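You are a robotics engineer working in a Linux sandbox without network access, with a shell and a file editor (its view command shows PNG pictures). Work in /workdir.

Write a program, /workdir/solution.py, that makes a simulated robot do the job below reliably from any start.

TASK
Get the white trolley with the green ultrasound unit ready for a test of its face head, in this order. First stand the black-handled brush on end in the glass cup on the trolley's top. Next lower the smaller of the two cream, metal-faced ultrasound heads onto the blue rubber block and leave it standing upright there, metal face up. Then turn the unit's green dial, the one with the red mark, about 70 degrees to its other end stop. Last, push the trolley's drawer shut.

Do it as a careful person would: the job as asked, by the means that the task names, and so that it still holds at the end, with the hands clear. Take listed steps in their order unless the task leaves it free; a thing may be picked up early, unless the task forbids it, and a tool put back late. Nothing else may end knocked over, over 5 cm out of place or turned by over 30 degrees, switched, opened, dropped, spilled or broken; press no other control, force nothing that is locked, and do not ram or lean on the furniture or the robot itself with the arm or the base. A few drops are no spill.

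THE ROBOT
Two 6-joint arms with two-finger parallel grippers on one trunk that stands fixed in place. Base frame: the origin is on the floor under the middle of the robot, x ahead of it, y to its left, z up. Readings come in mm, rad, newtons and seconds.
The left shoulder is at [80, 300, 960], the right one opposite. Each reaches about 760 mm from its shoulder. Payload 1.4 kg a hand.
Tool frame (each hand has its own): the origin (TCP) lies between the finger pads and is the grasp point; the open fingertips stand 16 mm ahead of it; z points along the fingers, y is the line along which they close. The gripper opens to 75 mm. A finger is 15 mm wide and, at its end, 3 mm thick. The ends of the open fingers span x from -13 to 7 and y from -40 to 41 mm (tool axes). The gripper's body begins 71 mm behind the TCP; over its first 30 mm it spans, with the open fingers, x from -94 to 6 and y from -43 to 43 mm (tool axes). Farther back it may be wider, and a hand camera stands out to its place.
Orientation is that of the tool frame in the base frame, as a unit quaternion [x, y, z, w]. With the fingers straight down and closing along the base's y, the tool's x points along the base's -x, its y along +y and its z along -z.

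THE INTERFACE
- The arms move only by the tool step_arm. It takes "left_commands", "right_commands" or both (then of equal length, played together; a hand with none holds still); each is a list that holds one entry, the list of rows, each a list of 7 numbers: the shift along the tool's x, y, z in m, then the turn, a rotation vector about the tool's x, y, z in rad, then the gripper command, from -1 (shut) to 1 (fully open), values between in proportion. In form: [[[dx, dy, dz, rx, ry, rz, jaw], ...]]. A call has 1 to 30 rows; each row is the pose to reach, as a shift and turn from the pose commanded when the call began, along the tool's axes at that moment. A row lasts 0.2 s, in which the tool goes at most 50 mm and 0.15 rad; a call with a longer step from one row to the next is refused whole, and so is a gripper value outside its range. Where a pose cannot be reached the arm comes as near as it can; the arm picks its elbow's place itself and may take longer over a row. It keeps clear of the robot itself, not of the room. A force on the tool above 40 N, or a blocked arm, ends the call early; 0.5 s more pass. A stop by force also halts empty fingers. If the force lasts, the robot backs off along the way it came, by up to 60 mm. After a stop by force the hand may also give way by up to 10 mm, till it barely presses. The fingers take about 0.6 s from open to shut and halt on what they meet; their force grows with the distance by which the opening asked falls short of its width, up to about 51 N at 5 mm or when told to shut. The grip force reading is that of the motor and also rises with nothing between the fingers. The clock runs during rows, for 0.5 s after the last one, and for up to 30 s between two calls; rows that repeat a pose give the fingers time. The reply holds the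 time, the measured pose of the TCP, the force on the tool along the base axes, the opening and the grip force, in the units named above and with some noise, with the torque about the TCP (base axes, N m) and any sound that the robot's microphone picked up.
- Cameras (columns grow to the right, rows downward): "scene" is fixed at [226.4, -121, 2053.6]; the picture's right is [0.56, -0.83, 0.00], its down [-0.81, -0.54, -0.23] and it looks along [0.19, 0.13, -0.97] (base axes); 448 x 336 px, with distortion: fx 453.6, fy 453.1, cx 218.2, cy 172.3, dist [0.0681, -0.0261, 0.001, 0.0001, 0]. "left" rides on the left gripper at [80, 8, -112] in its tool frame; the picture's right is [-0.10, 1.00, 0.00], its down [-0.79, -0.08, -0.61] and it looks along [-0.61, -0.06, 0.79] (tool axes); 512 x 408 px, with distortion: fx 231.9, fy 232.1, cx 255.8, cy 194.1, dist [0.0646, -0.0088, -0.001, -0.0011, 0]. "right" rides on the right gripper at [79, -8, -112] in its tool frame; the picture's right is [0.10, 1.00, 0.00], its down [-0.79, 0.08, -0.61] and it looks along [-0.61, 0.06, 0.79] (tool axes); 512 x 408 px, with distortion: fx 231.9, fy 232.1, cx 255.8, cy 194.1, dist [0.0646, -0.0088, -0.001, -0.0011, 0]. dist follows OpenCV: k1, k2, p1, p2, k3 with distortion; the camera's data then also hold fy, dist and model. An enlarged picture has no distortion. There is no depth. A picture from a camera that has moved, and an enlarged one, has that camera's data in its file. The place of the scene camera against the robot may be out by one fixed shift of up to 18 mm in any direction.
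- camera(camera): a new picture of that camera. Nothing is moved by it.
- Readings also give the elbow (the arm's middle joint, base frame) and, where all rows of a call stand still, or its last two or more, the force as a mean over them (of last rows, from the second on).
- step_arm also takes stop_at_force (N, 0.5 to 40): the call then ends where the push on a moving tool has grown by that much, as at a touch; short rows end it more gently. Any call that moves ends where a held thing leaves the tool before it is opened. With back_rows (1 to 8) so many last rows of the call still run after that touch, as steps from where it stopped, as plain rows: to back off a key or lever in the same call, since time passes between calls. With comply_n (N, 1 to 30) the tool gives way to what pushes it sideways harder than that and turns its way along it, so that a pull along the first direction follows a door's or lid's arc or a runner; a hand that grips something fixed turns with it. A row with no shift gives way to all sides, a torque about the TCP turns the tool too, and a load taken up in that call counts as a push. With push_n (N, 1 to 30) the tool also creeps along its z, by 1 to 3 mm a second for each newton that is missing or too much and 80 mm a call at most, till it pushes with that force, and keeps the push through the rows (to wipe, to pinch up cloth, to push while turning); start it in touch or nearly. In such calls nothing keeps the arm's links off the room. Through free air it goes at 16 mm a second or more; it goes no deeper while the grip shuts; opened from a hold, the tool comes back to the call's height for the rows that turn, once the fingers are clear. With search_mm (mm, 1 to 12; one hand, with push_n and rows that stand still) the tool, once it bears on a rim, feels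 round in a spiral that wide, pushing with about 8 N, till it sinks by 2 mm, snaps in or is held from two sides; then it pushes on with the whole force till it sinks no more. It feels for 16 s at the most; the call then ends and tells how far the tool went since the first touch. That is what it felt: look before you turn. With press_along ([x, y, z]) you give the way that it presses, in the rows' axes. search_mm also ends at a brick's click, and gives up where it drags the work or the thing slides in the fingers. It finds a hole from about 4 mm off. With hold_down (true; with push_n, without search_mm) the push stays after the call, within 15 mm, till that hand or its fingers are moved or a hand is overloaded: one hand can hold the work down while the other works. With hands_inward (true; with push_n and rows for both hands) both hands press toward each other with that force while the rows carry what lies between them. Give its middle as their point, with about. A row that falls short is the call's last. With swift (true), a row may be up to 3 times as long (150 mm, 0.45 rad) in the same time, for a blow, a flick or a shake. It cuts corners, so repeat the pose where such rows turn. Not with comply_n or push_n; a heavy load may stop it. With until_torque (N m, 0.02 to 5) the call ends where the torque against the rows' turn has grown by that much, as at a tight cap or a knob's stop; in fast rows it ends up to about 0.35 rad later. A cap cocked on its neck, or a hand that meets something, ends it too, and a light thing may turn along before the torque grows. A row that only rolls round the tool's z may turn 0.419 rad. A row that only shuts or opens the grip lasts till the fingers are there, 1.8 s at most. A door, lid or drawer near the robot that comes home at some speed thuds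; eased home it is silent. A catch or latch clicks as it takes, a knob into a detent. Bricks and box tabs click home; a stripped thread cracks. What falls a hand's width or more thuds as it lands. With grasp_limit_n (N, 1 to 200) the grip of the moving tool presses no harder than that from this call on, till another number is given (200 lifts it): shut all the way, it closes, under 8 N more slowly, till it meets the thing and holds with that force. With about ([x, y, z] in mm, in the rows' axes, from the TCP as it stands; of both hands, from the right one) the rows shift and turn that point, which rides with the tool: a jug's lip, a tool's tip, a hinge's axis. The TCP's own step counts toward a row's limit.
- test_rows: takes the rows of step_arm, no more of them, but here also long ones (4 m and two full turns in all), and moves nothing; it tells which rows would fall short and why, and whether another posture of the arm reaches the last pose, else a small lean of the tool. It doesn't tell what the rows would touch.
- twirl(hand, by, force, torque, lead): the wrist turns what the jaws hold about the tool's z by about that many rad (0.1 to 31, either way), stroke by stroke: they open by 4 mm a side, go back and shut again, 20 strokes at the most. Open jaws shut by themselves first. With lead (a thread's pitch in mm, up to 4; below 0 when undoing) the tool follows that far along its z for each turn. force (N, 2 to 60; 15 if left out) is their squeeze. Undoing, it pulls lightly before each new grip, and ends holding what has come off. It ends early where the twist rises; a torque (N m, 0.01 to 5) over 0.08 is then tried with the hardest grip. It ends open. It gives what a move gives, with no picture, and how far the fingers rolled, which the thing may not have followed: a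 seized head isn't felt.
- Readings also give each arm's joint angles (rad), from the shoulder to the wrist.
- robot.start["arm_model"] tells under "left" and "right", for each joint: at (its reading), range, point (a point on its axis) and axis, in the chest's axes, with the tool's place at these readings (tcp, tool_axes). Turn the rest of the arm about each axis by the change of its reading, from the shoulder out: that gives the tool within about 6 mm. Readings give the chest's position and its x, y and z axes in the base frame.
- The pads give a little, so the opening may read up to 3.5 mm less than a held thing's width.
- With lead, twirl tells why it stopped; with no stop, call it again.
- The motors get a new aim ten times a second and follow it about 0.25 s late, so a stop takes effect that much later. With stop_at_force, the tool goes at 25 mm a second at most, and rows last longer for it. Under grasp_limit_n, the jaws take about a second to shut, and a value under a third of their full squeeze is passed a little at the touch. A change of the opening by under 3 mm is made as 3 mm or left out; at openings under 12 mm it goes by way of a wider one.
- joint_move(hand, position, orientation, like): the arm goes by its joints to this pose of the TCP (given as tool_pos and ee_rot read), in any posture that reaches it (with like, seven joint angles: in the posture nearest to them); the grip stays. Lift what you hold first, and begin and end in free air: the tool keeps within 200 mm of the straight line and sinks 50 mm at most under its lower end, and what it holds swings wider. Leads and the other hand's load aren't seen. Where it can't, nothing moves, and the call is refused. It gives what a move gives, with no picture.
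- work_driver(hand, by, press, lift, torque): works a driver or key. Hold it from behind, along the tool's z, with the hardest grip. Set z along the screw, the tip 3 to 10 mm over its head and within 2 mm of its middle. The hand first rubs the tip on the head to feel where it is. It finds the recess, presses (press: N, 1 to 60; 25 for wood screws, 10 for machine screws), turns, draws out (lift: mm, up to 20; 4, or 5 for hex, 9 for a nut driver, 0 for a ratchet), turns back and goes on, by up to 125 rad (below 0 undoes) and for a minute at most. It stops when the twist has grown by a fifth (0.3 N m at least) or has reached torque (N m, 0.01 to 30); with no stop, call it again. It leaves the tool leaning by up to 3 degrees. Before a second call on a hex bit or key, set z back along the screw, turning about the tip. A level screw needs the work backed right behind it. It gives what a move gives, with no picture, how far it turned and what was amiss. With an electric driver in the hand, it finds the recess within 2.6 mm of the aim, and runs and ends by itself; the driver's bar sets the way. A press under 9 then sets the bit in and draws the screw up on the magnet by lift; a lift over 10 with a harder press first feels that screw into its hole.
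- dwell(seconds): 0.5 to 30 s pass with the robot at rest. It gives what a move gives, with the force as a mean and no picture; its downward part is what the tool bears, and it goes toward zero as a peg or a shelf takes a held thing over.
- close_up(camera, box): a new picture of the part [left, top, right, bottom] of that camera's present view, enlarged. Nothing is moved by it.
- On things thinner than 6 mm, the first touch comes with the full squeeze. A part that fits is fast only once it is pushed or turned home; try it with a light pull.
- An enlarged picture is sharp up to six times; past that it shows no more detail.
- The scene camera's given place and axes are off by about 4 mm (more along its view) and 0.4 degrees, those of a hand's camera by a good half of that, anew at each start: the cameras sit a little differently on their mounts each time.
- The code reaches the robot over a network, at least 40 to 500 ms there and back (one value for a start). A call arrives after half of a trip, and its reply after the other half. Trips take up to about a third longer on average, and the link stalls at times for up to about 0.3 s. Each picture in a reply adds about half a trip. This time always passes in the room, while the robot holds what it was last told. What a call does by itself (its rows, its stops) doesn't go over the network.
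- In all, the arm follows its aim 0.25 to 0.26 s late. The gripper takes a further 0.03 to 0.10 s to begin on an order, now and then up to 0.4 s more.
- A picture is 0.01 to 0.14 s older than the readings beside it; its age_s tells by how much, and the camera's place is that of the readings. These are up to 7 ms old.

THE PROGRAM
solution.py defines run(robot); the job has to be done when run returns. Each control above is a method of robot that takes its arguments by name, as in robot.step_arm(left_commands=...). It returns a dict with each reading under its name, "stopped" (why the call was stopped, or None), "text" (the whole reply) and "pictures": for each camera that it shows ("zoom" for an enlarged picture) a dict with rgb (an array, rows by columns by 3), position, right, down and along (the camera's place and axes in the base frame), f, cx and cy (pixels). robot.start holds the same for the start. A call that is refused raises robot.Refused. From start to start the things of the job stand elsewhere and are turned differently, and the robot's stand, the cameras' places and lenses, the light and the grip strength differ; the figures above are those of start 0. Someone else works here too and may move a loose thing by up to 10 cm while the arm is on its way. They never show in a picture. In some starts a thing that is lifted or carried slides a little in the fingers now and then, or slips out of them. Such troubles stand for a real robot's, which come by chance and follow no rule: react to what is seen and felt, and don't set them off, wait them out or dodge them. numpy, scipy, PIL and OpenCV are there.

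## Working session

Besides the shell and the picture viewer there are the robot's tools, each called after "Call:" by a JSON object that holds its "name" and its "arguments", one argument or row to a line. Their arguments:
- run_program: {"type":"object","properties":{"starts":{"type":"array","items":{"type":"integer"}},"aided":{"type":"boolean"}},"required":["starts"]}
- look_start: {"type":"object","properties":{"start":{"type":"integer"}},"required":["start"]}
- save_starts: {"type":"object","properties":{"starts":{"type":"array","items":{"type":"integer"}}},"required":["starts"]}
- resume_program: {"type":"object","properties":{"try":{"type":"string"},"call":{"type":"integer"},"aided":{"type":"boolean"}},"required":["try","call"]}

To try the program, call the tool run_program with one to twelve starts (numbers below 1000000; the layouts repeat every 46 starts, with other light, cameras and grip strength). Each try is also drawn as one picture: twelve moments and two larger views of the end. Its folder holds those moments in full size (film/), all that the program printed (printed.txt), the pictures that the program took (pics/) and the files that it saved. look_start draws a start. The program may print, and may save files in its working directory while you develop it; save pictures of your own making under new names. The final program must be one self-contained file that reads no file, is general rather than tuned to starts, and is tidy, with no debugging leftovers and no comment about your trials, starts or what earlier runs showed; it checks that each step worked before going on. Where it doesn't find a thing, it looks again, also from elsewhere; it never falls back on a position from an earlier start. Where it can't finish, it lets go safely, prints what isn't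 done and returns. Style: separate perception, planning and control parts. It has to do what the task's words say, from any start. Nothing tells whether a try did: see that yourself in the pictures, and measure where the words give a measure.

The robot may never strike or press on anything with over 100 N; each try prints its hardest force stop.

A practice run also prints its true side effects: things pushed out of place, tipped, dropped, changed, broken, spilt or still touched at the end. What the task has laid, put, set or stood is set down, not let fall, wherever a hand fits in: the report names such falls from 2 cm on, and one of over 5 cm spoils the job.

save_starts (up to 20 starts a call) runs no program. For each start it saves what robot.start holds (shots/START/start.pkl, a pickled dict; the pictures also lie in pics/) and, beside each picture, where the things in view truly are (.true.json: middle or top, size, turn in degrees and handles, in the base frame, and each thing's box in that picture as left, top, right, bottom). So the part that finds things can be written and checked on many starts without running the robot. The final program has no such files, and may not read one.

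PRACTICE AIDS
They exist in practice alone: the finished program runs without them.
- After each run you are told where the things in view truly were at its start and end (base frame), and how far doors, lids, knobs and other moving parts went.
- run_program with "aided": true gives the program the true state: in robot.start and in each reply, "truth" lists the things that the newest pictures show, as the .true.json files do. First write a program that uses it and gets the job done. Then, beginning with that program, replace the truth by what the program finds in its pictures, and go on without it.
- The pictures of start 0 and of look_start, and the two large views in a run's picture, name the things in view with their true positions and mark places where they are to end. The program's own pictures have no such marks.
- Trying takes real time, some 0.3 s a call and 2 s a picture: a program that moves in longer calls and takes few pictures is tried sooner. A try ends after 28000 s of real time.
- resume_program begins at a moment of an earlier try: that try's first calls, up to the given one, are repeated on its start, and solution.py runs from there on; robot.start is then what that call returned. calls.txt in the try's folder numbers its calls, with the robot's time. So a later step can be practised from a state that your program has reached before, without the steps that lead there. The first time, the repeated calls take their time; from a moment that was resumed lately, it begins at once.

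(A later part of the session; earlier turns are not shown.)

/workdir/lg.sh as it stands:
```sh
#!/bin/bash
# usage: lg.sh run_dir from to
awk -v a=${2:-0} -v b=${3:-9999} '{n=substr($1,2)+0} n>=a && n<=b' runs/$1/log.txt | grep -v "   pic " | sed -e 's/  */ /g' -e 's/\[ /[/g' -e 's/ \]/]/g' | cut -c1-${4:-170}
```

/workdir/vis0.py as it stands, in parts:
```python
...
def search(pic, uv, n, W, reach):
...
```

```bash
cd /workdir && cat src/6_control.py; cat harness.py
```

```text
# ======================================================================================================================
# Control
# ======================================================================================================================

class Trouble(Exception):
    """A step can't be finished."""


class Setback(Exception):
    """An attempt at a step went wrong; another may follow."""


Hold = namedtuple('Hold', 'name pose way_back opening')
WIDTHS = {'brush': (4, 14), 'head': (26, 54), 'dial': (16, 26)}


class Hand:
    """Moves one arm along true joint angles, allowing for what its readings miss and for its friction."""
    FRICTION = np.array([0.2, 0.5, 0.48, 0.34, 0.38, 0.3]) * DEG
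    STIFFNESS = np.array([80., 80., 80., 10., 10., 10.]) * 1000
    ROW = np.array([0.14] * 3 + [46.] * 3)

    def __init__(self, robot, side, readings):
        self.robot, self.side, self.readings, self.arm = robot, side, readings, Arm(side)
        self.calibration, self.hold, self.clicks = None, None, 0
        self.way, self.trim, self.opening, self.moves = np.zeros(6), np.zeros(6), OPEN, 0
        self.aim, self.aim_known = self.read(), False

    def read_tool(self):
        turn = Rotation.from_quat(self.readings[self.side + '_ee_rot']).as_matrix()
        return pose(turn, self.readings[self.side + '_tool_pos'])

    def read(self):
        return self.arm.solve(self.read_tool())[0]

    def width(self):
        return self.readings[self.side + '_grip_width']

    def force(self):
        return length(self.readings[self.side + '_wrist_force'])

    def has_hold(self):
        return bool(self.hold) and WIDTHS[self.hold.name][0] < self.width() < WIDTHS[self.hold.name][1]

    def joints(self):
        return self.read() + self.calibration.bias(self.side, self.read(), self.way)

    def trolley(self):
        return self.calibration.trolley(self.side)

    def tool(self):
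        return inverse(self.trolley()) @ self.arm.tool(self.joints())

    def command(self, q, way):
        """The aim that brings the arm to rest at true angles q when it arrives moving that way."""
        read = q - self.calibration.bias(self.side, q - self.calibration.offsets(self.side), way)
        return np.clip(read + self.FRICTION * way + self.trim, self.arm.low + 0.005, self.arm.high - 0.005)

    def strain(self, q, force):
        """How far the aim has to lie beyond angles q for the soft joints to press with a force (N) at the tool."""
        places = (inverse(self.trolley()) @ self.arm.tool(q[:, None] + 1e-4 * np.eye(7, 6, -1)))[..., :3, 3]
        return (places[:, 1:] - places[:, :1]) @ force / 1e-4 / self.STIFFNESS

    def play(self, aims, **options):
        """Sends aims as rows. A stop or a row that falls short is a setback."""
        for first in range(0, len(aims), 30):
            steps = inverse(self.arm.tool(self.aim)) @ self.arm.tool(np.array(aims[first:first + 30]))
            jaw = np.full(len(steps), 2 * self.opening / OPEN - 1)
            rows = np.c_[steps[:, :3, 3] / 1000, Rotation.from_matrix(steps[:, :3, :3]).as_rotvec(), jaw]
            try:
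                reply = self.robot.step_arm(**{self.side + '_commands': [rows.tolist()]}, **options)
            except self.robot.Refused as refusal:
                self.lose_aim(refusal)
            self.readings.update(reply)
            self.aim, self.moves = aims[first:first + 30][-1], self.moves + 1
            self.clicks += 'click' in str(reply.get('heard'))
            short = 'out of reach' in reply['text']
            if reply['stopped'] or short and np.abs(rows[:, :6]).max() > 1e-6:
                self.lose_aim(reply['stopped'] or 'a pose was out of its reach')
            self.aim_known &= not short

    def lose_aim(self, why):
        self.aim, self.aim_known, self.trim = self.read(), False, np.zeros(6)
        raise Setback(f'the {self.side} arm was stopped: {why}')

    def rows(self, aims, pace):
        """Rows along a fine line of aims, eased in and out; pace 1 is the fastest that a row allows."""
        tools = self.arm.tool(aims)
        steps = difference(tools[1:], tools[:-1]) / self.ROW
        effort = np.max([length(steps[:, :3]), length(steps[:, 3:]), np.abs(np.diff(aims, axis=0)).max(1) / 0.16], 0)
        done = np.r_[0, np.cumsum(effort + 1e-9)]
        count = int(done[-1] / pace) + 3
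        speed = np.minimum(np.minimum(np.arange(count) + 1, count - np.arange(count)) / 2, 1)
        return list(np.stack([np.interp(np.cumsum(speed) / speed.sum() * done[-1], done, a) for a in aims.T], 1))

    def follow(self, waypoints, pace, corners=False, force=0 * UP):
        """Moves through true joint waypoints, slowing down at each if they are corners."""
        rows, before, aim = [], self.joints(), self.aim
        for leg in np.reshape(waypoints, (-1, 1, 6)) if corners else [waypoints]:
            points = np.r_[[before], leg]
            fine = np.concatenate([np.linspace(a, b, int(np.abs(b - a).max() / 0.01) + 3)[1:]
                                   for a, b in zip(points, points[1:])])
            ways = []
            for q in fine:
                self.way, before = np.clip(self.way + (q - before) / (0.1 * DEG), -1, 1), q
                ways.append(self.way)
            aims = self.command(fine, np.array(ways)) + self.strain(fine, force)
            rows += self.rows(np.concatenate([np.linspace(aim, aims[0], 5), aims]), pace)
            aim = aims[-1]
        self.play(rows + [aim])

    def travel(self, route, pace):
        """Moves along a route through free air."""
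        self.trim = np.zeros(6)
        self.follow(route[1:], pace, corners=True)
        if length(difference(self.arm.tool(self.joints()), self.arm.tool(route[-1]))[3:]) > 30:
            self.lose_aim('it did not arrive')

    def settle(self, q, tolerance):
        """Corrects the aim until the tool is at true angles q or bears on something."""
        for _ in range(3):
            miss = difference(self.arm.tool(q), self.arm.tool(self.joints()))
            if length(miss[3:]) < tolerance and length(miss[:3]) < tolerance * 0.6 * DEG or self.force() > 18:
                break
            error = q - self.joints()
            way = np.where(np.abs(error) > 0.06 * DEG, np.sign(error), self.way)
            self.trim = np.clip(self.trim + np.where(way == self.way, 0.9, 0.3) * error, -3 * DEG, 3 * DEG)
            self.way = way
            self.play(self.rows(np.linspace(self.aim, self.command(q, way), 5), 0.5))

    def line(self, goal, pace, tolerance=None, force=0 * UP):
        """Moves the tool straight to a pose in the trolley's frame, or through several, pressing with a force."""
        stops = np.concatenate([[self.tool()], np.reshape(goal, (-1, 4, 4))])
        tools = np.concatenate([slide(a, b, 8)[1:] for a, b in zip(stops, stops[1:])])
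        q, bend = self.arm.solve(self.trolley() @ tools)
        if bend.min() < -0.02 or np.abs(np.diff(np.r_[[self.joints()], q], axis=0)).max() > 0.5:
            raise Setback(f'the {self.side} arm cannot go straight there')
        self.follow(q, pace, force=force)
        if tolerance:
            self.settle(q[-1], tolerance)

    def retreat(self, distance):
        """Draws the fingers straight back, by that much or as far as the arm allows."""
        tools = self.tool() @ shift(z=-np.linspace(0, distance, 9))
        q, bend = self.arm.solve(self.trolley() @ tools)
        able = np.cumprod((bend[1:] > 0) & (np.abs(np.diff(q, axis=0)).max(1) < 0.4), dtype=bool)
        if able.any():
            self.follow(q[1:][able], 0.3)

    def grip(self, opening, force=None):
        self.opening = opening
        self.play([self.aim] * 3, **({'grasp_limit_n': force} if force else {}))
        return self.width()

    def rise(self):
        """From the start: up and back, away from whatever is under the fingers."""
        tool = self.read_tool()
        self.play(self.rows(self.arm.solve(slide(tool, shift(x=-80, z=130) @ tool, 20))[0], 0.6))

    def swing_out(self):
        """From there: aside, out of the scene camera's view of the work."""
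        self.play(self.rows(np.linspace(self.aim, self.arm.rest, 40), 0.6))

    def restate_aim(self):
        """Gives the arm its present aim as an absolute pose, since rows count from the aim."""
        if not self.aim_known:
            tool = self.arm.tool(self.aim)
            try:
                self.readings.update(self.robot.joint_move(
                    hand=self.side, position=tool[:3, 3].tolist(),
                    orientation=Rotation.from_matrix(tool[:3, :3]).as_quat().tolist(),
                    like=list(self.readings[self.side + '_joint angles'])))
            except self.robot.Refused:
                return
            self.aim_known, self.moves = True, self.moves + 1

    def body(self, forearm_only):
        """The balls that make up the arm, in the trolley's frame."""
        parts = LINK_BALLS + ([] if forearm_only else [np.r_[PALM_BALLS, finger_balls(self.width())]])
        return self.arm.balls(self.joints(), parts, inverse(self.trolley()))


class Eyes:
    """Takes pictures, keeps the calibration up with them and turns them into views."""

    def __init__(self, robot, hands, screens, rng):
        self.robot, self.hands, self.screens, self.rng = robot, hands, screens, rng
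        self.lenses = robot.start['pictures']
        self.mounts = {side: inverse(hand.read_tool()) @ given_pose(self.lenses[side]) for side, hand in hands.items()}
        self.mounts['scene'] = given_pose(self.lenses['scene'])
        self.calibration, self.placed, self.white, self.aligned = None, {}, {}, dict.fromkeys(self.mounts, 0)

    def state(self, name):
        return (None, None) if name == 'scene' else (self.hands[name].read(), self.hands[name].way)

    def window(self, name, camera, point, span):
        """The box of the camera's picture that holds all within span of a point; None if the point is outside."""
        lens, local = self.lenses[name], carry(inverse(camera), [point])[0]
        size, slope = np.array(lens['rgb'].shape[1::-1]), local[:2] / max(local[Z], 1)
        bent = 1 + np.polyval(np.r_[lens.get('dist', [0, 0])[1::-1], 0], min(slope @ slope, 3))
        middle = slope * bent * lens['f'] + (lens['cx'], lens['cy'])
        if local[Z] < 40 or (np.abs(middle - size / 2) > size * 0.62).any():
            return None
        half = size * np.clip(span * lens['f'] / local[Z] / size[1] * np.hypot(1, length(slope)), 1 / 12, 0.5)
        middle = np.clip(middle, half, size - half)
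        return np.r_[middle - half, middle + half].round().astype(int).tolist()

    def shoot(self, name, box=None):
        box = box or [0, 0, *self.lenses[name]['rgb'].shape[1::-1]]
        return Picture(self.robot.close_up(camera=name, box=box)['pictures']['zoom'])

    def mask(self, name, picture, camera):
        """Marks what the robot itself hides."""
        picture.conceal(camera, np.concatenate([hand.body(side == name) for side, hand in self.hands.items()]))
        if name != 'scene':
            finger = np.array(FINGER_HULL) + (0, self.hands[name].width() / 2, 0)
            picture.conceal(self.calibration.mount(name), NO_BALLS, [PALM_HULL, finger, finger * (1, -1, 1)])

    def use(self, trolley):
        self.calibration = Calibration(trolley, {side: hand.arm for side, hand in self.hands.items()}, self.mounts)
        for hand in self.hands.values():
            hand.calibration = self.calibration

    def fit(self, name, picture):
        """Aligns a picture with the trolley; a good fit adds to the calibration."""
        guess, doubt = self.calibration.predict(name, *self.state(name))
        self.mask(name, picture, guess)
        picture.screens = self.screens() + (-6, 6, -6, 6, 0, 3)
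        best = Alignment(guess, None, 0, 0)
        for slack, least in ((0, 0.42), (60, 0.5)):
            found = align(picture, guess, doubt + slack * Calibration.NOISE, self.rng)
            if found.count > max(25, 1.2 * best.count) and found.share > least:
                best = found
            if best.share > 0.75:
                break
        if best.count:
            self.calibration.add(name, *self.state(name), best.camera, best.information)
            self.aligned[name] += 1
        return best.camera, best.count

    def find_trolley(self):
        wide, found = self.shoot('scene'), []
        for trolley in guess_trolley(wide):
            self.use(trolley)
            wide.cover[:] = 1e4
            camera, count = self.fit('scene', wide)
            found.append((count, self.calibration.trolley()))
        count, trolley = max(found, key=lambda entry: entry[0], default=(0, None))
        if count:
            self.use(trolley)
            camera = self.calibration.predict('scene')[0]
            picture = self.shoot('scene', self.window('scene', camera, (0, 130, 900), 360))
            camera, _ = self.fit('scene', picture)
            self.placed['scene'], self.white['scene'] = (0, camera), View(picture, camera).white
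        return count > 0

    def view(self, name, point, span):
        """A fresh view of the surroundings of a point, or None if this camera isn't turned there."""
        moves = 0 if name == 'scene' else self.hands[name].moves
        box = self.window(name, self.calibration.predict(name, *self.state(name))[0], point, span)
        if box is None:
            return None
        if self.placed.get(name, [None])[0] != moves:
            picture = self.shoot(name)
            camera, count = self.fit(name, picture)
            if not self.aligned[name]:
                return None
            view = View(picture, camera, self.white.get(name))
            self.placed[name], self.white[name] = (moves, camera), view.white
            if box[2] - box[0] > 0.6 * picture.size[0]:
                return view
        picture, camera = self.shoot(name, box), self.placed[name][1]
        self.mask(name, picture, camera)
        return View(picture, camera, self.white[name])

    def views(self, point, span, names=('left', 'right', 'scene')):
        return [view for view in (self.view(name, point, span) for name in names) if view]


# ---------------- development harness (not part of the final program)
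import pickle, sys, time, traceback
np.set_printoptions(precision=1, suppress=True, linewidth=200)
_LOG = open('log.txt', 'w'); _REC = []; _S = dict(n=0, truth={}, job=None, pics=0)
_NAMES = {'mask brush': 'brush', 'stick cup': 'cup', 'face ultrasound head': 'head', 'test block': 'block'}
def _log(*a):
    print('[%d]' % _S['n'], *a, file=_LOG, flush=True)
def _short(v):
    if isinstance(v, Plan): return 'Plan(c%.1f clr%.0f p%s z%s)' % (v.cost, v.clearance, v.tools[-1][:3, 3], v.tools[-1][:3, 2] * 100)
    if isinstance(v, Move): return 'Move(c%.1f %s %s %s)' % (v.cost, v.side, _short(v.pick), _short(v.place))
    if isinstance(v, Match): return 'Match(v%s z%.0f s%s f%s e%.0f)' % (np.round(v.values, 2).tolist(), v.pose[2, 3], (v.shown * 100).astype(int), (v.fit * 100).astype(int), v.score)
    if isinstance(v, tuple): return '(' + ', '.join(_short(x) for x in v) + ')'
    if isinstance(v, np.ndarray) and v.shape == (4, 4): return 'T%s' % v[:3, 3]
    if isinstance(v, np.ndarray) and v.size > 8: return 'array%s' % (v.shape,)
    if isinstance(v, float): return '%.2f' % v
    return str(v)[:150]
def _truth(reply):
    for t in reply.get('truth') or []:
        if t['name'] == 'white trolley drawer' and 'F' not in _S:
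            v = -unit(t['axis']); _S['F'] = pose(np.stack([[v[1], -v[0], 0], v, UP], 1), np.r_[np.array(t['centre'][:2]) + v[:2] * (t['now'] - 100), 0])
    for t in reply.get('truth') or []:
        if 'F' not in _S: break
        if t['name'] in _NAMES:
            val = (tuple(carry(inverse(_S['F']), [t['centre']])[0].round().astype(int).tolist()), round(t.get('yaw', 0) - np.arctan2(_S['F'][1, 0], _S['F'][0, 0]) / DEG), t.get('tilt'))
        elif 'now' in t: val = t['now']
        else: continue
        if _S['truth'].get(t['name']) != val: _log('      TRUE', t['name'], val)
        _S['truth'][t['name']] = val
class _Proxy:
    def __init__(self, robot):
        self._r = robot; self.start = robot.start; self.Refused = robot.Refused; _REC.append(('start', {}, robot.start)); _truth(robot.start)
    def __getattr__(self, name):
        def call(**kw):
            try: r = getattr(self._r, name)(**kw)
            except self.Refused as e:
                _log('REFUSED', name, e); raise
            _S['n'] += 1
            if name == 'close_up':
                _S['pics'] += 1; _log('   pic', _S['pics'], kw['camera'], kw['box'])
            elif r.get('stopped') or r.get('heard') or 'out of reach' in r.get('text', ''): _log('   REPLY', r.get('stopped'), r.get('heard'), [l for l in r['text'].splitlines() if 'out of reach' in l])
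            _REC.append((name, kw, {k: v for k, v in r.items()})); _truth(r)
            return r
        return call
def _trace(owner, name, after=None):
    f = owner[name] if isinstance(owner, dict) else getattr(owner, name)
    def g(*a, **k):
        t0 = time.time(); r = f(*a, **k)
        _log(name, after(r, *a, **k) if after else _short(r), '%.1fs' % (time.time() - t0) if time.time() - t0 > 2 else '')
        return r
    if isinstance(owner, dict): owner[name] = g
    else: setattr(owner, name, g)
    return g
def _at(h, goal=None):
    T = h.tool(); e = '' if goal is None else 'miss %s %s' % (difference(T, goal)[3:], difference(T, goal)[:3] / DEG)
    return '%s at %s %s w%.1f F%s' % (h.side, T[:3, 3], e, h.width(), np.array(h.readings[h.side + '_wrist_force']))
for _n in [n for n in list(globals()) if n.startswith('find_') or n in ('plan_brush_shift', 'plan_head', 'plan_dial', 'plan_drawer', 'plan_view', 'plan_drawer_pull', 'plan_brush_drag', 'plan_dial_rub')]:
    _g = _trace(globals(), _n)
    for _k, _v in list(globals().get('LOOKS', {}).items()):
        _v.finders[:] = [_g if _f.__name__ == _n else _f for _f in _v.finders]
_trace(Hand, 'line', lambda r, h, goal, *a, **k: _at(h, np.reshape(goal, (-1, 4, 4))[-1]))
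_trace(Hand, 'settle', lambda r, h, q, *a: _at(h, inverse(h.trolley()) @ h.arm.tool(q)) + ' trim %s' % (h.trim / DEG))
_trace(Hand, 'grip', lambda r, h, *a, **k: '%s ' % (a,) + _at(h))
_trace(Job, 'travel', lambda r, j, h, q, *a, **k: _at(h, inverse(h.trolley()) @ h.arm.tool(q)) + ' dq %s' % ((h.joints() - q) / DEG * h.way))
_trace(Job, 'review_head', lambda r, j, h: 'off %.1f lean %.1f' % (r[0], r[1] / DEG))
_trace(Job, 'pinch_brush', lambda r, j, h, p: 'bd%d %s' % (j.bristles_down, _short(p)))
_align = align
def align(picture, guess, doubt, rng):
    r = _align(picture, guess, doubt, rng); e = difference(r[0], guess); _log('   align n%d f%.2f' % r[2:], e[:3] / DEG, e[3:]); return r
_run = run
def run(robot):
    import builtins
    _print = builtins.print
    def both(*a, **k):
        if 'file' not in k: _log('PRINT', *a)
        _print(*a, **k)
    globals()['print'] = both
    t0 = time.time()
    try: _run(_Proxy(robot))
    except Exception: both(traceback.format_exc()[-900:])
    both('calls', _S['n'], 'pics', _S['pics'], '%.0fs' % (time.time() - t0))
    pickle.dump(_REC, open('rec.pkl', 'wb'))
```

```bash
cd /workdir && ls runs/025_start161 && ./lg.sh 025_start161 55 125 190 | grep -v "align\|plan_view\|settle"
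```

```text
calls.txt
film
film.png
log.txt
pics
printed.txt
rec.pkl
solution.py
[55] TRUE mask brush ((-216, 192, 862), 31, 86)
[55] line right at [-216.7 175.4 891.7] miss [0.2 -1.1 -0.3] [-0.4 0.2 -0.2] w8.1 F[-4.9 -6.8 1.8] 13.5s
[56] TRUE mask brush ((-210, 211, 849), 56, 63)
[56] TRUE stick cup ((-220, 196, 810), -2, 0)
[56] grip (28.0,) right at [-216.8 176. 892.3] w28.2 F[1.3 0.8 1.7] 2.1s
[60] find_standing_brush Match(v[-14.14, -19.12, 9.92, 17.88] z774 s[99 99 99 76] f[40 93 99 70] e4471) 3.0s
[62] find_head Match(v[-189.22, 10.24] z765 s[99 99 96] f[98 71 67] e1533) 
[62] plan_head Move(c0.1 left Plan(c0.0 clr19 p[-192.9 8.1 879.1] z[49.7 28.7 -81.9]) Plan(c0.0 clr19 p[-275.5 82.1 976.6] z[55.4 14.8 -81.9])) 
[63] travel right at [74.8 -435.1 1044.7] miss [-0.4 0.2 0.6] [0.2 -0.1 0.1] w28.2 F[2.8 0.9 0.4] dq [0. 0.2 -0. -0. 0.1 0.1] 11.4s
[64] grip (70.0,) left at [-514.2 161.7 1043.] w70.0 F[1.6 0.4 1.3] 
[65] travel left at [-235.9 -15.1 946.9] miss [-0.7 1.1 -1.9] [0.2 0.2 0.2] w70.0 F[-0.6 0.6 1.2] dq [-0.1 0.2 0.2 0.1 0.3 0.] 3.8s
[66] find_head Match(v[-189.36, 11.68] z765 s[99 99 121] f[99 97 59] e2537) 
[67] line left at [-214.8 -1.7 911.6] miss [-0.9 0.8 -1.9] [-0.2 0.2 0.] w70.0 F[-0.7 -0.7 2.] 2.8s
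[68] find_head Match(v[-189.99, 11.66] z765 s[99 99 116] f[99 96 59] e2732) 
[69] line left at [-193.4 8.5 878.8] miss [0.3 -1. -0.3] [-0.2 0.1 -0.3] w70.0 F[-3.1 1.2 0.7] 3.0s
[70] TRUE face ultrasound head ((-191, 11, 834), -90, 0)
[70] grip (0, 35) left at [-192.9 9.4 877.9] w48.6 F[-0.7 -0.5 0.3] 3.0s
[71] TRUE face ultrasound head ((-203, 9, 871), -95, 4)
[71] line left at [-198. 6.8 935.5] miss [-5. -1.9 -6.6] [-0.2 1.6 -0.4] w48.8 F[-0.9 0.3 -4.] 4.1s
[72] find_held Match(v[14.9, 2.22, 14.14, 0.01] z801 s[99 81 87] f[99 94 53] e2502) 
[73] TRUE face ultrasound head ((-210, 8, 871), -95, 4)
[74] TRUE face ultrasound head ((-206, 7, 874), -95, 3)
[74] line left at [-203. 5.1 939.2] miss [-1.4 -1.4 -2.9] [-0.4 0.7 -0.2] w48.8 F[-1.6 0.9 -4.7] 6.3s
[75] TRUE face ultrasound head ((-239, 95, 873), -110, 3)
[76] TRUE face ultrasound head ((-236, 96, 878), -110, 3)
[76] line left at [-234.1 93.2 942.6] miss [-0.2 -0.1 0.5] [-0.2 0.2 -0.3] w48.8 F[-0.8 -0.2 -3.1] 7.8s
[77] travel right at [-136.2 -128. 957.8] miss [-1.5 -1.1 -0.1] [0.3 0.2 0.1] w28.2 F[1.8 1.4 -1.3] dq [0.2 0.2 0.5 0.6 -0. -0.3] 7.7s
[80] find_held Match(v[16.72, 0.33, 14.46, -0.03] z807 s[99 97 115] f[92 74 57] e1835) 
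[80] find_held Match(v[16.13, 2.92, 13.38, -0.01] z808 s[99 83 111] f[94 82 56] e3993) 2.5s
[80] find_block Match(v[-228.61, 94.57, 0.03] z765 s[93] f[87] e2171) 
[80] review_head off 1.8 lean 0.2 7.2s
[81] TRUE face ultrasound head ((-223, 101, 870), -113, 7)
[81] line left at [-217.2 99.6 932.9] miss [16.9 5.7 23.8] [1.4 -5.2 -0.8] w48.6 F[-0.9 0.5 6.5] 9.1s
[83] find_held Match(v[18.23, 0.42, 12.54, 0.17] z799 s[99 96 113] f[84 74 56] e1688) 
[83] find_held Match(v[17.72, 2.95, 11.8, 0.19] z800 s[99 86 109] f[91 79 55] e3714) 
[83] find_block Match(v[-230.09, 94.8, 0.01] z765 s[87] f[80] e1480) 
[83] review_head off 28.0 lean 5.2 5.3s
[84] TRUE face ultrasound head ((-223, 102, 870), -114, 10)
[84] travel right at [74.6 -435.8 1043.5] miss [0.4 -0.4 -0.8] [-0.2 0.4 -0.] w28.2 F[-1.8 2.6 -2.9] dq [0.1 0.4 0.2 0.2 0.1 -0.1] 13.8s
[85] TRUE face ultrasound head ((-252, -21, 884), -97, 16)
[85] travel left at [-236.6 -15.3 946.7] miss [-0.7 -0.4 -2.1] [-0.6 0.1 -0.2] w48.6 F[3.4 -2.1 0.3] dq [-0.3 0. 0.4 0.3 -0.8 -0.1] 7.8s
[86] TRUE face ultrasound head ((-216, 2, 832), -98, 22)
[86] line left at [-195.2 9.3 892.6] miss [-1.5 -0.2 1.5] [-0.1 -0.1 -0.2] w48.4 F[-4.4 1.4 2.1] 4.2s
[87] TRUE face ultrasound head ((-209, 6, 830), -97, 29)
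[87] line left at [-185.4 15. 887.] miss [8.3 5.5 11.9] [1.3 -2.2 0.4] w48.4 F[-0.4 -0.7 3.9] 3.2s
[88] REPLY None thud []
[88] TRUE face ultrasound head ((-171, -18, 668), -83, 85)
[88] TRUE white trolley drawer 100.4
[88] grip (70.0,) left at [-191.8 12.7 875.9] w69.5 F[0.7 -0.6 1.6] 2.4s
[89] TRUE face ultrasound head ((-171, -10, 668), -85, 85)
[89] PRINT Setback: the head, as it was held, could not go onto the block
[93] find_head Match(v[180.34, -13.64] z765 s[41 0 22] f[99 0 53] e312) 2.9s
[94] travel left at [-516.7 162.3 1042.2] miss [-1. -1.1 -1.] [-0. -0. 0.1] w69.5 F[-0.5 -1.5 -2.4] dq [0.1 0.3 -0.5 -0.2 0. 0.] 7.9s
[95] travel right at [-140.2 -109.5 1093.1] miss [2.5 0. 2.3] [0. 0. 0.2] w28.2 F[-3.1 -2.1 -3.3] dq [-0.4 0.4 1. -0.7 0.3 -0.5] 4.1s
[99] find_head Match(v[144.6, 16.36] z765 s[99 99 127] f[84 57 42] e531) 
[100] travel right at [73.8 -436.2 1044.7] miss [-0.8 -1. -0.1] [-0.3 0.2 0.] w28.2 F[0.7 2.4 -0.9] dq [0. -0. 0. 0.3 0.2 0.1] 5.7s
[101] travel left at [-266.2 -8.7 964.4] miss [-1.5 -0.1 0.5] [0.1 -0.2 0.] w69.5 F[2.6 -0.9 0.5] dq [0. 0.6 0.4 0. 0.1 -0.1] 4.5s
[105] find_head Match(v[-199.64, 266.15] z765 s[41 99 76] f[72 1 61] e299) 
[106] travel left at [-515.9 163.4 1041.] miss [0.2 0.3 -2.5] [-0.4 -0. -0.1] w69.5 F[-0.9 -2.2 -2.1] dq [0.1 0.3 -0.3 -0.2 0.2 0.2] 5.8s
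[107] travel right at [-151.8 -87.9 987.] miss [-0.3 -1.3 -1.3] [-0.2 0. 0.2] w28.2 F[0.3 -0.5 1.2] dq [-0. -0. 0.2 -0.2 0.1 -0.2] 4.5s
[110] find_head Match(v[-217.31, 129.86] z765 s[79 99 110] f[7 0 56] e182) 
[110] find_fallen_head Match(v[-161.0, -16.51, 0.15] z665 s[87 63 43] f[99 68 63] e903) 7.2s
[111] travel right at [74.9 -434.1 1045.2] miss [0.2 0.8 0.4] [0.1 0. 0.1] w28.2 F[0.5 0.4 -1.9] dq [-0.1 -0.1 0.2 0. -0.1 0.] 11.3s
[112] travel left at [-299.5 -5.6 1079.7] miss [-0.9 -0.7 0.6] [-0.2 -0.4 0.1] w69.5 F[1.4 0. 0.5] dq [0.2 0.3 0.1 0. -0.1 -0.3] 6.5s
[115] find_head Match(v[-211.98, 248.92] z765 s[52 99 108] f[48 2 57] e270) 
[115] find_fallen_head Match(v[-72.5, -22.11, 2.81] z665 s[93 98 82] f[58 45 55] e731) 5.7s
[116] travel left at [-515.3 162.4 1041.7] miss [0.9 0.1 -1.4] [-0.5 0.1 0.1] w69.5 F[-1.8 -1.3 -3.2] dq [-0.1 0.5 0.1 0.1 0. 0.2] 13.7s
[117] travel right at [-91.4 -114.9 881.3] miss [-0.8 2.6 1.1] [0.8 0.1 0.] w28.2 F[-2.3 -1.8 0.8] dq [0.1 -0.2 -0. 0.6 -0.1 0.1] 4.2s
[120] find_head Match(v[-249.43, 227.58] z765 s[75 99 112] f[62 49 57] e827) 
[120] find_fallen_head Match(v[-159.83, -16.71, 0.06] z665 s[99 99 119] f[97 77 58] e2634) 5.6s
[120] plan_head None 
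[120] plan_drawer_pull Plan(c1.0 clr16 p[-80. -136.6 806.] z[0. -0. -100.]) 
[120] plan_drawer_pull Plan(c1.1 clr18 p[40. -136.6 806.] z[0. -0. -100.]) 
[121] travel right at [72.8 -437.2 1039.] miss [-2.1 -2.1 -6.3] [-0.5 1. -0.1] w28.2 F[0. 0.9 -3.2] dq [0.2 -0.1 1.3 -0.3 -0. 0.1] 12.1s
[122] grip (0,) left at [-515.6 162.5 1041.6] w0.0 F[-1.5 -1.1 -1.6] 4.2s
[123] travel left at [-78.6 -84.7 807.3] miss [1.4 1.9 1.3] [0.2 -0.3 -0.2] w0.0 F[0.7 0.6 1.3] dq [-0.1 -0. -0.3 0. 0.2 -0.4] 10.3s
[124] line left at [-80.5 -86.9 732.3] miss [-0.5 -0.3 1.3] [0.1 -0.1 0.] w0.0 F[0.1 0.8 2.2] 3.4s
[125] TRUE face ultrasound head ((-171, -64, 668), -85, 85)
[125] TRUE white trolley drawer 154.1
[125] line left at [-80.1 -151.7 731.4] miss [-0.1 11.9 0.4] [1.2 0.3 0.7] w0.0 F[0.1 4.3 1.8] 6.0s
```

```bash
cd /workdir && cat > t50.py <<'EOF'
import re, glob, numpy as np
rows=[]
for f in sorted(glob.glob('runs/0[12]*/log.txt')):
    z=None
    for l in open(f):
        m=re.search(r'TRUE face ultrasound head \(\((-?\d+), (-?\d+), (-?\d+)\), (-?\d+), (\d+)',l)
        if m: z=int(m[3]); tilt=int(m[5])
        m=re.search(r'\[(\d+)\] find_held Match\(v\[(.*?)\] z(\d+) s\[(.*?)\] f\[(.*?)\] e(-?\d+)',l)
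        if m and len(m[4].split())==3:
            rows.append((f[5:-8],int(m[1]),[float(x) for x in m[2].split(',')],int(m[3])+69-z,tilt,list(map(int,m[4].split())),list(map(int,m[5].split())),int(m[6])))
print(len(rows))
for r in rows:
    if r[0]>='018' and (r[6][2]<59 or abs(r[3])>4 or r[6][0]<60 or r[6][1]<40 or min(r[5])<45): print(*r)
import collections
print(collections.Counter(r[6][2] for r in rows if r[0]>='018' and abs(r[3])<=4))
EOF
python t50.py | tail -70
```

```text
021_start108 77 [-7.06, 2.48, 6.26, 0.06] 1 1 [90, 44, 87] [98, 39, 56] 1113
021_start108 80 [-1.92, 1.67, 1.11, 0.06] 1 1 [90, 35, 74] [97, 30, 62] 1104
021_start108 84 [-1.36, 1.61, -0.52, -0.0] 2 3 [90, 40, 85] [98, 26, 57] 1081
021_start108 87 [-0.6, 1.15, -0.38, 0.07] 1 1 [90, 26, 76] [96, 11, 63] 1097
021_start113 80 [2.36, 0.56, 0.15, 0.03] -2 1 [91, 46, 96] [82, 47, 57] 1300
021_start120 66 [-2.36, 1.92, 2.81, -0.02] 0 2 [86, 76, 71] [99, 98, 58] 2244
021_start120 74 [3.23, -5.17, 1.63, 0.03] -2 2 [90, 35, 83] [98, 42, 60] 1490
021_start120 77 [0.07, 0.17, -0.67, -0.01] -3 2 [89, 36, 81] [94, 39, 60] 1325
021_start130 71 [-0.68, -3.43, 4.7, -0.04] -1 2 [91, 43, 90] [95, 64, 61] 2113
021_start130 74 [-0.25, -0.11, 0.49, 0.01] -2 2 [91, 37, 89] [95, 58, 62] 2002
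022_start103 89 [-2.07, 1.28, 9.84, 0.05] -6 2 [98, 80, 80] [99, 92, 56] 2661
022_start103 111 [-4.46, 0.67, 9.87, 0.06] -6 2 [97, 80, 80] [98, 94, 56] 2577
022_start103 121 [2.01, 0.97, -0.83, 0.0] -1 0 [94, 65, 97] [93, 59, 58] 1391
022_start117 90 [0.45, -1.39, 3.98, 0.05] -3 2 [97, 74, 75] [99, 93, 58] 2497
023_start138 67 [-6.17, 0.15, 13.69, 0.1] -8 2 [98, 82, 80] [99, 94, 56] 2581
023_start138 78 [0.69, 0.4, 0.04, 0.02] -1 1 [89, 43, 88] [92, 34, 65] 1400
023_start139 74 [4.28, -1.57, -5.94, -0.06] 0 6 [99, 90, 113] [99, 86, 55] 2011
023_start139 74 [5.0, -0.15, -6.08, -0.07] 0 6 [99, 92, 111] [95, 89, 53] 3818
023_start139 77 [4.86, -1.38, -5.41, -0.02] 0 6 [99, 88, 110] [99, 85, 58] 2065
023_start140 81 [-2.05, 3.06, -1.7, -0.01] -1 2 [93, 54, 95] [96, 46, 57] 1268
023_start141 81 [-0.03, 0.23, 2.04, 0.02] -2 1 [89, 41, 89] [98, 46, 60] 1269
023_start141 84 [0.42, -0.12, -0.15, -0.0] -2 1 [89, 39, 86] [94, 41, 62] 1228
023_start142 95 [-1.9, 2.86, 0.88, -0.0] -1 0 [88, 61, 96] [97, 55, 55] 1160
023_start142 98 [0.89, 3.29, 0.06, 0.02] -2 0 [87, 61, 95] [94, 55, 57] 1196
023_start143 72 [2.27, 6.09, -4.66, -0.03] -1 2 [90, 54, 94] [96, 46, 52] 859
023_start143 75 [1.76, 5.61, 0.08, 0.04] -1 1 [89, 52, 91] [94, 47, 56] 943
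023_start144 91 [0.87, 2.78, -0.65, -0.01] -2 1 [91, 57, 99] [96, 61, 57] 1281
023_start144 94 [0.08, 2.74, 0.06, 0.02] -2 1 [88, 60, 101] [91, 55, 57] 1218
023_start145 71 [0.76, 0.66, -1.12, -0.03] 0 2 [92, 59, 95] [94, 55, 57] 1545
023_start148 92 [-2.93, 2.34, 1.46, 0.0] 0 0 [92, 58, 96] [97, 43, 54] 990
023_start148 95 [0.16, 3.13, -1.08, 0.02] -1 0 [91, 55, 95] [94, 46, 58] 1093
023_start150 66 [-8.72, 1.34, 17.23, 0.12] -9 1 [98, 87, 86] [99, 96, 57] 2764
023_start152 96 [-3.69, 0.29, 11.32, 0.08] -7 1 [97, 80, 80] [99, 94, 57] 2569
023_start152 104 [-0.5, 0.06, -0.52, 0.01] 1 1 [95, 56, 98] [95, 39, 58] 1417
023_start152 107 [-0.73, 0.87, -1.09, 0.02] 0 1 [94, 56, 96] [92, 38, 63] 1520
024_start111 73 [-0.37, 0.37, -0.22, -0.01] -1 0 [95, 41, 71] [93, 62, 64] 1181
024_start154 74 [-12.04, 0.63, 22.66, 0.15] -11 1 [99, 90, 91] [99, 96, 53] 2395
024_start154 85 [0.17, 2.28, 1.1, 0.02] -2 1 [90, 42, 88] [96, 44, 67] 1645
024_start157 104 [-1.73, -1.6, 0.48, -0.02] -1 2 [95, 15, 63] [96, 35, 67] 1013
024_start157 107 [0.75, -0.13, -0.13, 0.0] -1 2 [93, 7, 54] [94, 4, 72] 927
025_start147 70 [1.54, -3.29, 0.18, 0.03] -2 1 [90, 37, 88] [99, 52, 60] 1459
025_start147 73 [-0.39, -0.0, 0.05, -0.0] -2 1 [88, 39, 91] [95, 53, 58] 1374
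025_start149 88 [-3.0, 0.57, 9.59, 0.07] -6 2 [98, 79, 80] [99, 94, 58] 2804
025_start149 96 [5.71, 2.54, -9.97, -0.07] -1 4 [91, 52, 93] [97, 61, 56] 1368
025_start155 65 [-8.57, 1.46, 21.91, 0.13] -12 2 [98, 87, 88] [99, 94, 54] 2617
025_start155 76 [-0.11, 2.16, 0.42, 0.02] -1 1 [88, 36, 80] [92, 46, 70] 1383
025_start160 78 [-5.44, -0.69, 11.36, 0.06] -8 2 [97, 81, 78] [99, 92, 59] 2694
025_start160 86 [5.61, 5.55, -9.86, -0.07] -2 3 [89, 55, 92] [97, 51, 57] 1061
025_start161 72 [14.9, 2.22, 14.14, 0.01] -1 4 [99, 81, 87] [99, 94, 53] 2502
025_start161 80 [16.72, 0.33, 14.46, -0.03] -2 3 [99, 97, 115] [92, 74, 57] 1835
025_start161 80 [16.13, 2.92, 13.38, -0.01] -1 3 [99, 83, 111] [94, 82, 56] 3993
025_start161 83 [18.23, 0.42, 12.54, 0.17] -2 7 [99, 96, 113] [84, 74, 56] 1688
025_start161 83 [17.72, 2.95, 11.8, 0.19] -1 7 [99, 86, 109] [91, 79, 55] 3714
025_start161 202 [-0.31, 0.38, 6.66, 0.0] 0 3 [80, 64, 49] [63, 54, 57] 997
025_start161 207 [-0.01, 0.0, 0.01, -0.0] 0 4 [3, 0, 7] [99, 0, 21] -7
025_start161 207 [-1.19, 1.16, 8.19, 0.02] 1 4 [80, 62, 48] [70, 61, 58] 1181
025_start161 259 [-2.91, -0.03, 3.94, 0.07] 2 4 [81, 62, 48] [58, 5, 67] 691
025_start163 70 [1.31, 3.41, -3.25, -0.01] -2 0 [90, 55, 97] [96, 56, 54] 1062
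025_start163 73 [1.24, 3.57, 0.59, 0.03] -2 0 [88, 54, 96] [92, 55, 58] 1136
025_start164 78 [-0.38, 4.89, 0.66, -0.03] -2 2 [87, 35, 83] [93, 35, 58] 1158
025_start164 81 [-0.18, 1.87, 0.29, 0.01] 0 2 [87, 48, 85] [89, 28, 58] 1067
025_start165 103 [-4.39, 0.36, 10.65, 0.07] -7 2 [97, 79, 79] [99, 93, 59] 2745
025_start165 111 [7.24, 4.66, -9.25, -0.08] -2 4 [91, 49, 98] [98, 49, 50] 933
025_start165 115 [2.27, 4.12, 0.0, -0.01] -2 0 [92, 58, 97] [97, 64, 51] 1177
025_start165 118 [1.46, 3.83, -0.31, 0.01] -2 1 [90, 60, 97] [94, 62, 56] 1378
025_start168 113 [-1.27, 0.53, 0.07, 0.0] -1 1 [97, 67, 103] [91, 46, 55] 1256
025_start170 72 [0.56, 3.85, -1.54, -0.02] -2 1 [91, 52, 94] [96, 45, 56] 1248
025_start171 79 [-0.58, 0.06, 0.62, -0.0] -1 0 [99, 73, 106] [92, 32, 54] 1071
025_start171 82 [1.02, 1.44, -0.81, -0.0] -2 0 [98, 64, 103] [87, 35, 56] 1138
Counter({62: 17, 65: 17, 58: 15, 60: 15, 57: 14, 63: 14, 61: 13, 67: 11, 66: 11, 64: 8, 59: 8, 68: 8, 56: 8, 72: 5, 55: 4, 71: 3, 73: 3, 70: 3, 69: 3, 54: 3, 53: 2, 76: 1, 52: 1, 21: 1, 50: 1, 51: 1})
```

```bash
cd /workdir && for d in runs/0[12]*; do if [ -f $d/printed.txt ]; then inj=$(grep -c "^_MODES" $d/solution.py 2>/dev/null); s=$(grep "Setback" $d/printed.txt | cut -c10-60 | tr '\n' '|'); if [ -n "$s" ] && [ "$inj" = "0" ]; then echo "$d $s" | cut -c1-200; fi; fi; done | tail -40; ./lg.sh 025_start149 50 100 190 | grep -v "align\|plan_view\|settle"
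```

```text
runs/013_start13 the right arm was stopped: a pose was out of its re|the right arm was stopped: a pose was out of its re|
runs/013_start16 the left arm was stopped: a pose was out of its rea|the left arm was stopped: a pose was out of its rea|the left arm was stopped: a pose was out of its rea|the left arm was stopped: a
runs/013_start31 the drawer is not shut|the drawer is not shut|
runs/013_start42 the right arm was stopped: stopped in row 12 (right|
runs/013_start7 the brush has been moved|
runs/017_start19 the brush has been moved|the brush has been moved|the brush is not where it was|the brush is not where it was|the brush is not where it was|the brush has been moved|the brush has been
runs/017_start24 the brush has been moved|the left arm cannot go straight there|the left arm cannot go straight there|the left arm cannot go straight there|the left arm cannot go straight there|the le
runs/018_start47 the brush is not where it was|
runs/018_start58 the right arm was stopped: stopped in row 11 (right|the dial is not at its other stop|the dial is not at its other stop|the dial is not at its other stop|the dial is not at its other 
runs/019_start19 the brush is not where it was|the brush is not where it was|the brush is not in the fingers|
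runs/019_start24 the brush is not standing in the cup|
runs/020_start19 the brush is not standing in the cup|
runs/020_start61 the brush is not standing in the cup|the brush is not where it was|
runs/021_start108 the left arm was stopped: stopped in row 3 (left ha|
runs/021_start120 the right arm was stopped: stopped in row 3 (right |the drawer is not shut|the drawer is not shut|the drawer is not shut|the drawer is not shut|the drawer is not shut|the drawer is n
runs/023_start139 the right arm was stopped: stopped in row 3 (right |the right arm was stopped: stopped in row 2 (right |the right arm was stopped: stopped in row 2 (right |the right arm was stopped:
runs/023_start152 the brush is not where it was|
runs/023_start157 the brush is not where it was|the brush is not in the fingers|the brush is not where it was|the brush is not where it was|the brush is not where it was|the brush is not in the finger
runs/024_start139 the right arm was stopped: stopped in row 8 (right |
runs/024_start157 the left arm was stopped: stopped in row 9 (left ha|
runs/025_start149 the left arm was stopped: stopped in row 7 (left ha|the head is not in the fingers|
runs/025_start160 the brush has been moved|
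runs/025_start161 the brush has been moved|the head, as it was held, could not go onto the blo|the head, as it was held, could not go onto the blo|the head has been moved|the head, as it was held, cou
runs/025_start163 the right arm was stopped: stopped in row 17 (right|
runs/025_start165 the brush is not where it was|the left arm was stopped: stopped in row 9 (left ha|
runs/025_start168 the brush has been moved|
[50] travel left at [-555.3 217.1 1041.] miss [-0.3 -0.6 -0.3] [0. 0. 0.2] w74.9 F[0.9 -0.3 -2.5] dq [-0. 0.1 -0.2 -0. 0.1 -0.2] 4.6s
[51] TRUE mask brush ((-247, 223, 864), 125, 88)
[51] line right at [-251. 201.1 905.2] miss [0.4 -1.1 0.8] [-0.1 0. -0.3] w8.2 F[-0.9 -2.5 2.4] 5.6s
[52] TRUE mask brush ((-245, 218, 857), -104, 91)
[52] grip (28.0,) right at [-250.6 201.3 905.3] w28.1 F[0.3 0.9 1.4] 2.4s
[53] TRUE mask brush ((-245, 221, 857), 85, 90)
[54] TRUE mask brush ((-245, 222, 857), 104, 89)
[55] TRUE mask brush ((-245, 221, 857), 111, 90)
[56] TRUE mask brush ((-245, 222, 857), 101, 89)
[57] TRUE mask brush ((-245, 221, 856), 103, 90)
[57] find_standing_brush Match(v[1.09, 1.91, 2.73, 18.47] z774 s[79 99 99 63] f[50 78 77 73] e3024) 
[58] TRUE mask brush ((-245, 221, 857), 103, 90)
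[59] TRUE mask brush ((-245, 221, 856), -112, 90)
[59] find_head Match(v[-191.39, 9.64] z765 s[91 79 76] f[98 61 60] e1060) 
[59] plan_head Move(c0.0 left Plan(c0.0 clr21 p[-195.1 7.5 879.1] z[49.7 28.7 -81.9]) Plan(c0.0 clr22 p[-277.4 82.8 976.6] z[55.4 14.8 -81.9])) 
[60] TRUE mask brush ((-245, 221, 857), -94, 90)
[60] travel right at [28.1 -374.5 1041.5] miss [-2.1 -3.9 -2.7] [-0.6 0. -0.2] w28.1 F[-0.3 2. -1.] dq [0.3 0.6 1.2 -0.3 0.5 0.2] 11.2s
[61] grip (70.0,) left at [-555.4 217.1 1041.2] w70.0 F[1.2 -0.7 -1.4] 
[62] travel left at [-239.2 -17.5 948.2] miss [-1.9 -0.6 -0.6] [0.2 0.6 0.1] w70.0 F[-1.3 2.5 0.9] dq [0.2 0.2 -0.2 -0.8 0.3 0.2] 4.1s
[63] find_head Match(v[-189.5, 11.24] z765 s[99 99 121] f[99 97 59] e2480) 
[65] line left at [-211.7 -3.7 913.1] miss [2.3 -0.8 -0.4] [-0.3 -0.3 0.] w70.0 F[1.2 -2.2 0.9] 4.4s
[66] find_head Match(v[-190.11, 11.16] z765 s[99 99 118] f[99 96 59] e2780) 
[67] line left at [-195.1 9. 877.9] miss [-1.3 -0. -1.2] [-0.2 0.6 0.3] w70.0 F[-3. 1.5 -0.1] 3.0s
[68] grip (0, 35) left at [-193.7 8.9 878.4] w48.8 F[0. -0.8 2.5] 3.5s
[69] TRUE face ultrasound head ((-195, 8, 889), -90, 1)
[69] line left at [-197.7 6.9 933.2] miss [-3.5 -1.3 -8.9] [-0.1 1.6 -0.3] w48.8 F[-0.7 1.3 -4.4] 4.6s
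[70] find_held Match(v[-3.07, 0.34, 6.16, 0.05] z816 s[97 78 78] f[99 94 61] e2846) 
[71] REPLY stopped in row 7 (left hand): the held thing left the tool; the commanded pose is now the measured one None []
[71] TRUE face ultrasound head ((-203, 8, 835), -95, 0)
[71] PRINT Setback: the left arm was stopped: stopped in row 7 (left hand): the held thing left the tool; the commanded pose is now the measured one
[72] TRUE face ultrasound head ((-204, 8, 834), -95, 0)
[72] line left at [-206. 4.5 942.2] miss [0.6 0.3 -2.6] [-0.2 0.1 0.1] w0.0 F[4. -1.9 0.4] 2.1s
[73] PRINT Setback: the head is not in the fingers
[74] grip (28.0,) left at [-206.3 5.4 942.] w28.1 F[0.4 0.6 0.2] 2.4s
[78] find_head Match(v[-203.8, 9.62] z765 s[99 99 133] f[99 88 62] e3631) 
[78] find_fallen_head Match(v[95.15, -43.78, 3.15] z665 s[99 99 139] f[27 0 63] e976) 9.2s
[78] plan_head Move(c0.0 left Plan(c0.0 clr21 p[-207.9 8.5 879.1] z[55.4 14.8 -81.9]) Plan(c0.0 clr21 p[-277.4 82.8 976.6] z[55.4 14.8 -81.9])) 
[79] grip (70.0,) left at [-232.3 -9.3 982.3] w70.0 F[1.3 0. -0.8] 9.1s
[81] travel left at [-256.3 -4.5 947.6] miss [-1.3 -0.4 -1.1] [-0.2 0.4 -0.2] w70.0 F[0.9 -3.1 0.8] dq [0.1 -0. 0.1 -0.2 0.3 0.1] 3.1s
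[82] find_head Match(v[-203.15, 9.62] z765 s[99 99 120] f[99 86 64] e2941) 
[83] line left at [-230.2 2. 913.9] miss [0.4 -0.2 0.4] [-0.2 -0.3 -0.] w70.0 F[-1.5 0.1 1.7] 2.9s
[84] find_head Match(v[-203.63, 9.46] z765 s[99 99 118] f[99 90 62] e3184) 
[85] line left at [-207.7 6.9 879.2] miss [0.1 -1.4 0.1] [-0. 0.1 -0.2] w70.0 F[-3.3 2.1 0.6] 2.8s
[86] grip (0, 35) left at [-207. 8.1 879.4] w48.8 F[-1.9 1.7 0.4] 2.8s
[87] TRUE face ultrasound head ((-211, 7, 889), -95, 2)
[87] line left at [-212.2 6.8 934.3] miss [-5. -0.6 -7.9] [0.1 1.5 -0.1] w48.8 F[1.7 0.3 -3.8] 4.4s
[88] find_held Match(v[-3.0, 0.57, 9.59, 0.07] z814 s[98 79 80] f[99 94 58] e2804) 
[89] TRUE face ultrasound head ((-225, 6, 894), -95, 2)
[90] TRUE face ultrasound head ((-219, 6, 902), -95, 4)
[90] line left at [-225.6 4.4 946.5] miss [-1.9 -0.6 -0.9] [0.2 0.4 0.2] w48.8 F[-0.1 0.3 -3.3] 7.6s
[91] TRUE face ultrasound head ((-240, 93, 901), -95, 4)
[92] line left at [-245.9 90.6 945.5] miss [-1.6 -0.6 -1.8] [-0.2 0.2 -0.1] w48.8 F[-1.8 2.9 -1.7] 6.8s
[93] TRUE face ultrasound head ((-240, 91, 901), -95, 4)
[93] travel right at [-194.6 -114.3 958.1] miss [1.9 -0.7 -3.3] [0.1 0. -0.1] w28.1 F[2.2 1.1 -0.1] dq [-0.5 -0.4 0.8 1.3 -0.3 0.2] 7.9s
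[96] find_held Match(v[5.71, 2.54, -9.97, -0.07] z831 s[91 52 93] f[97 61 56] e1368) 
[96] find_held Match(v[4.85, 0.32, -10.35, -0.06] z832 s[96 72 96] f[96 76 67] e4648) 
[96] find_block Match(v[-232.11, 93.81, 0.03] z765 s[96] f[97] e2511) 
[96] review_head off 4.3 lean 3.5 7.6s
[97] TRUE face ultrasound head ((-235, 92, 902), -95, 1)
[97] line left at [-238.5 91.7 946.3] miss [0.3 0.2 0.5] [0.3 -0.4 0.2] w48.8 F[-2.8 3. -2.3] 8.2s
[98] TRUE face ultrasound head ((-231, 92, 901), -95, 1)
[98] line left at [-234.4 91.5 945.9] miss [0.2 -0.7 0.1] [-0. -0.2 0.] w48.8 F[-3.3 2.3 -2.1] 2.5s
[100] find_held Match(v[0.19, 0.12, -0.2, -0.0] z832 s[96 69 102] f[93 45 61] e1672) 
[100] find_block Match(v[-231.33, 93.57, 0.01] z765 s[96] f[97] e2505) 
[100] review_head off 0.6 lean 0.4 3.3s
```

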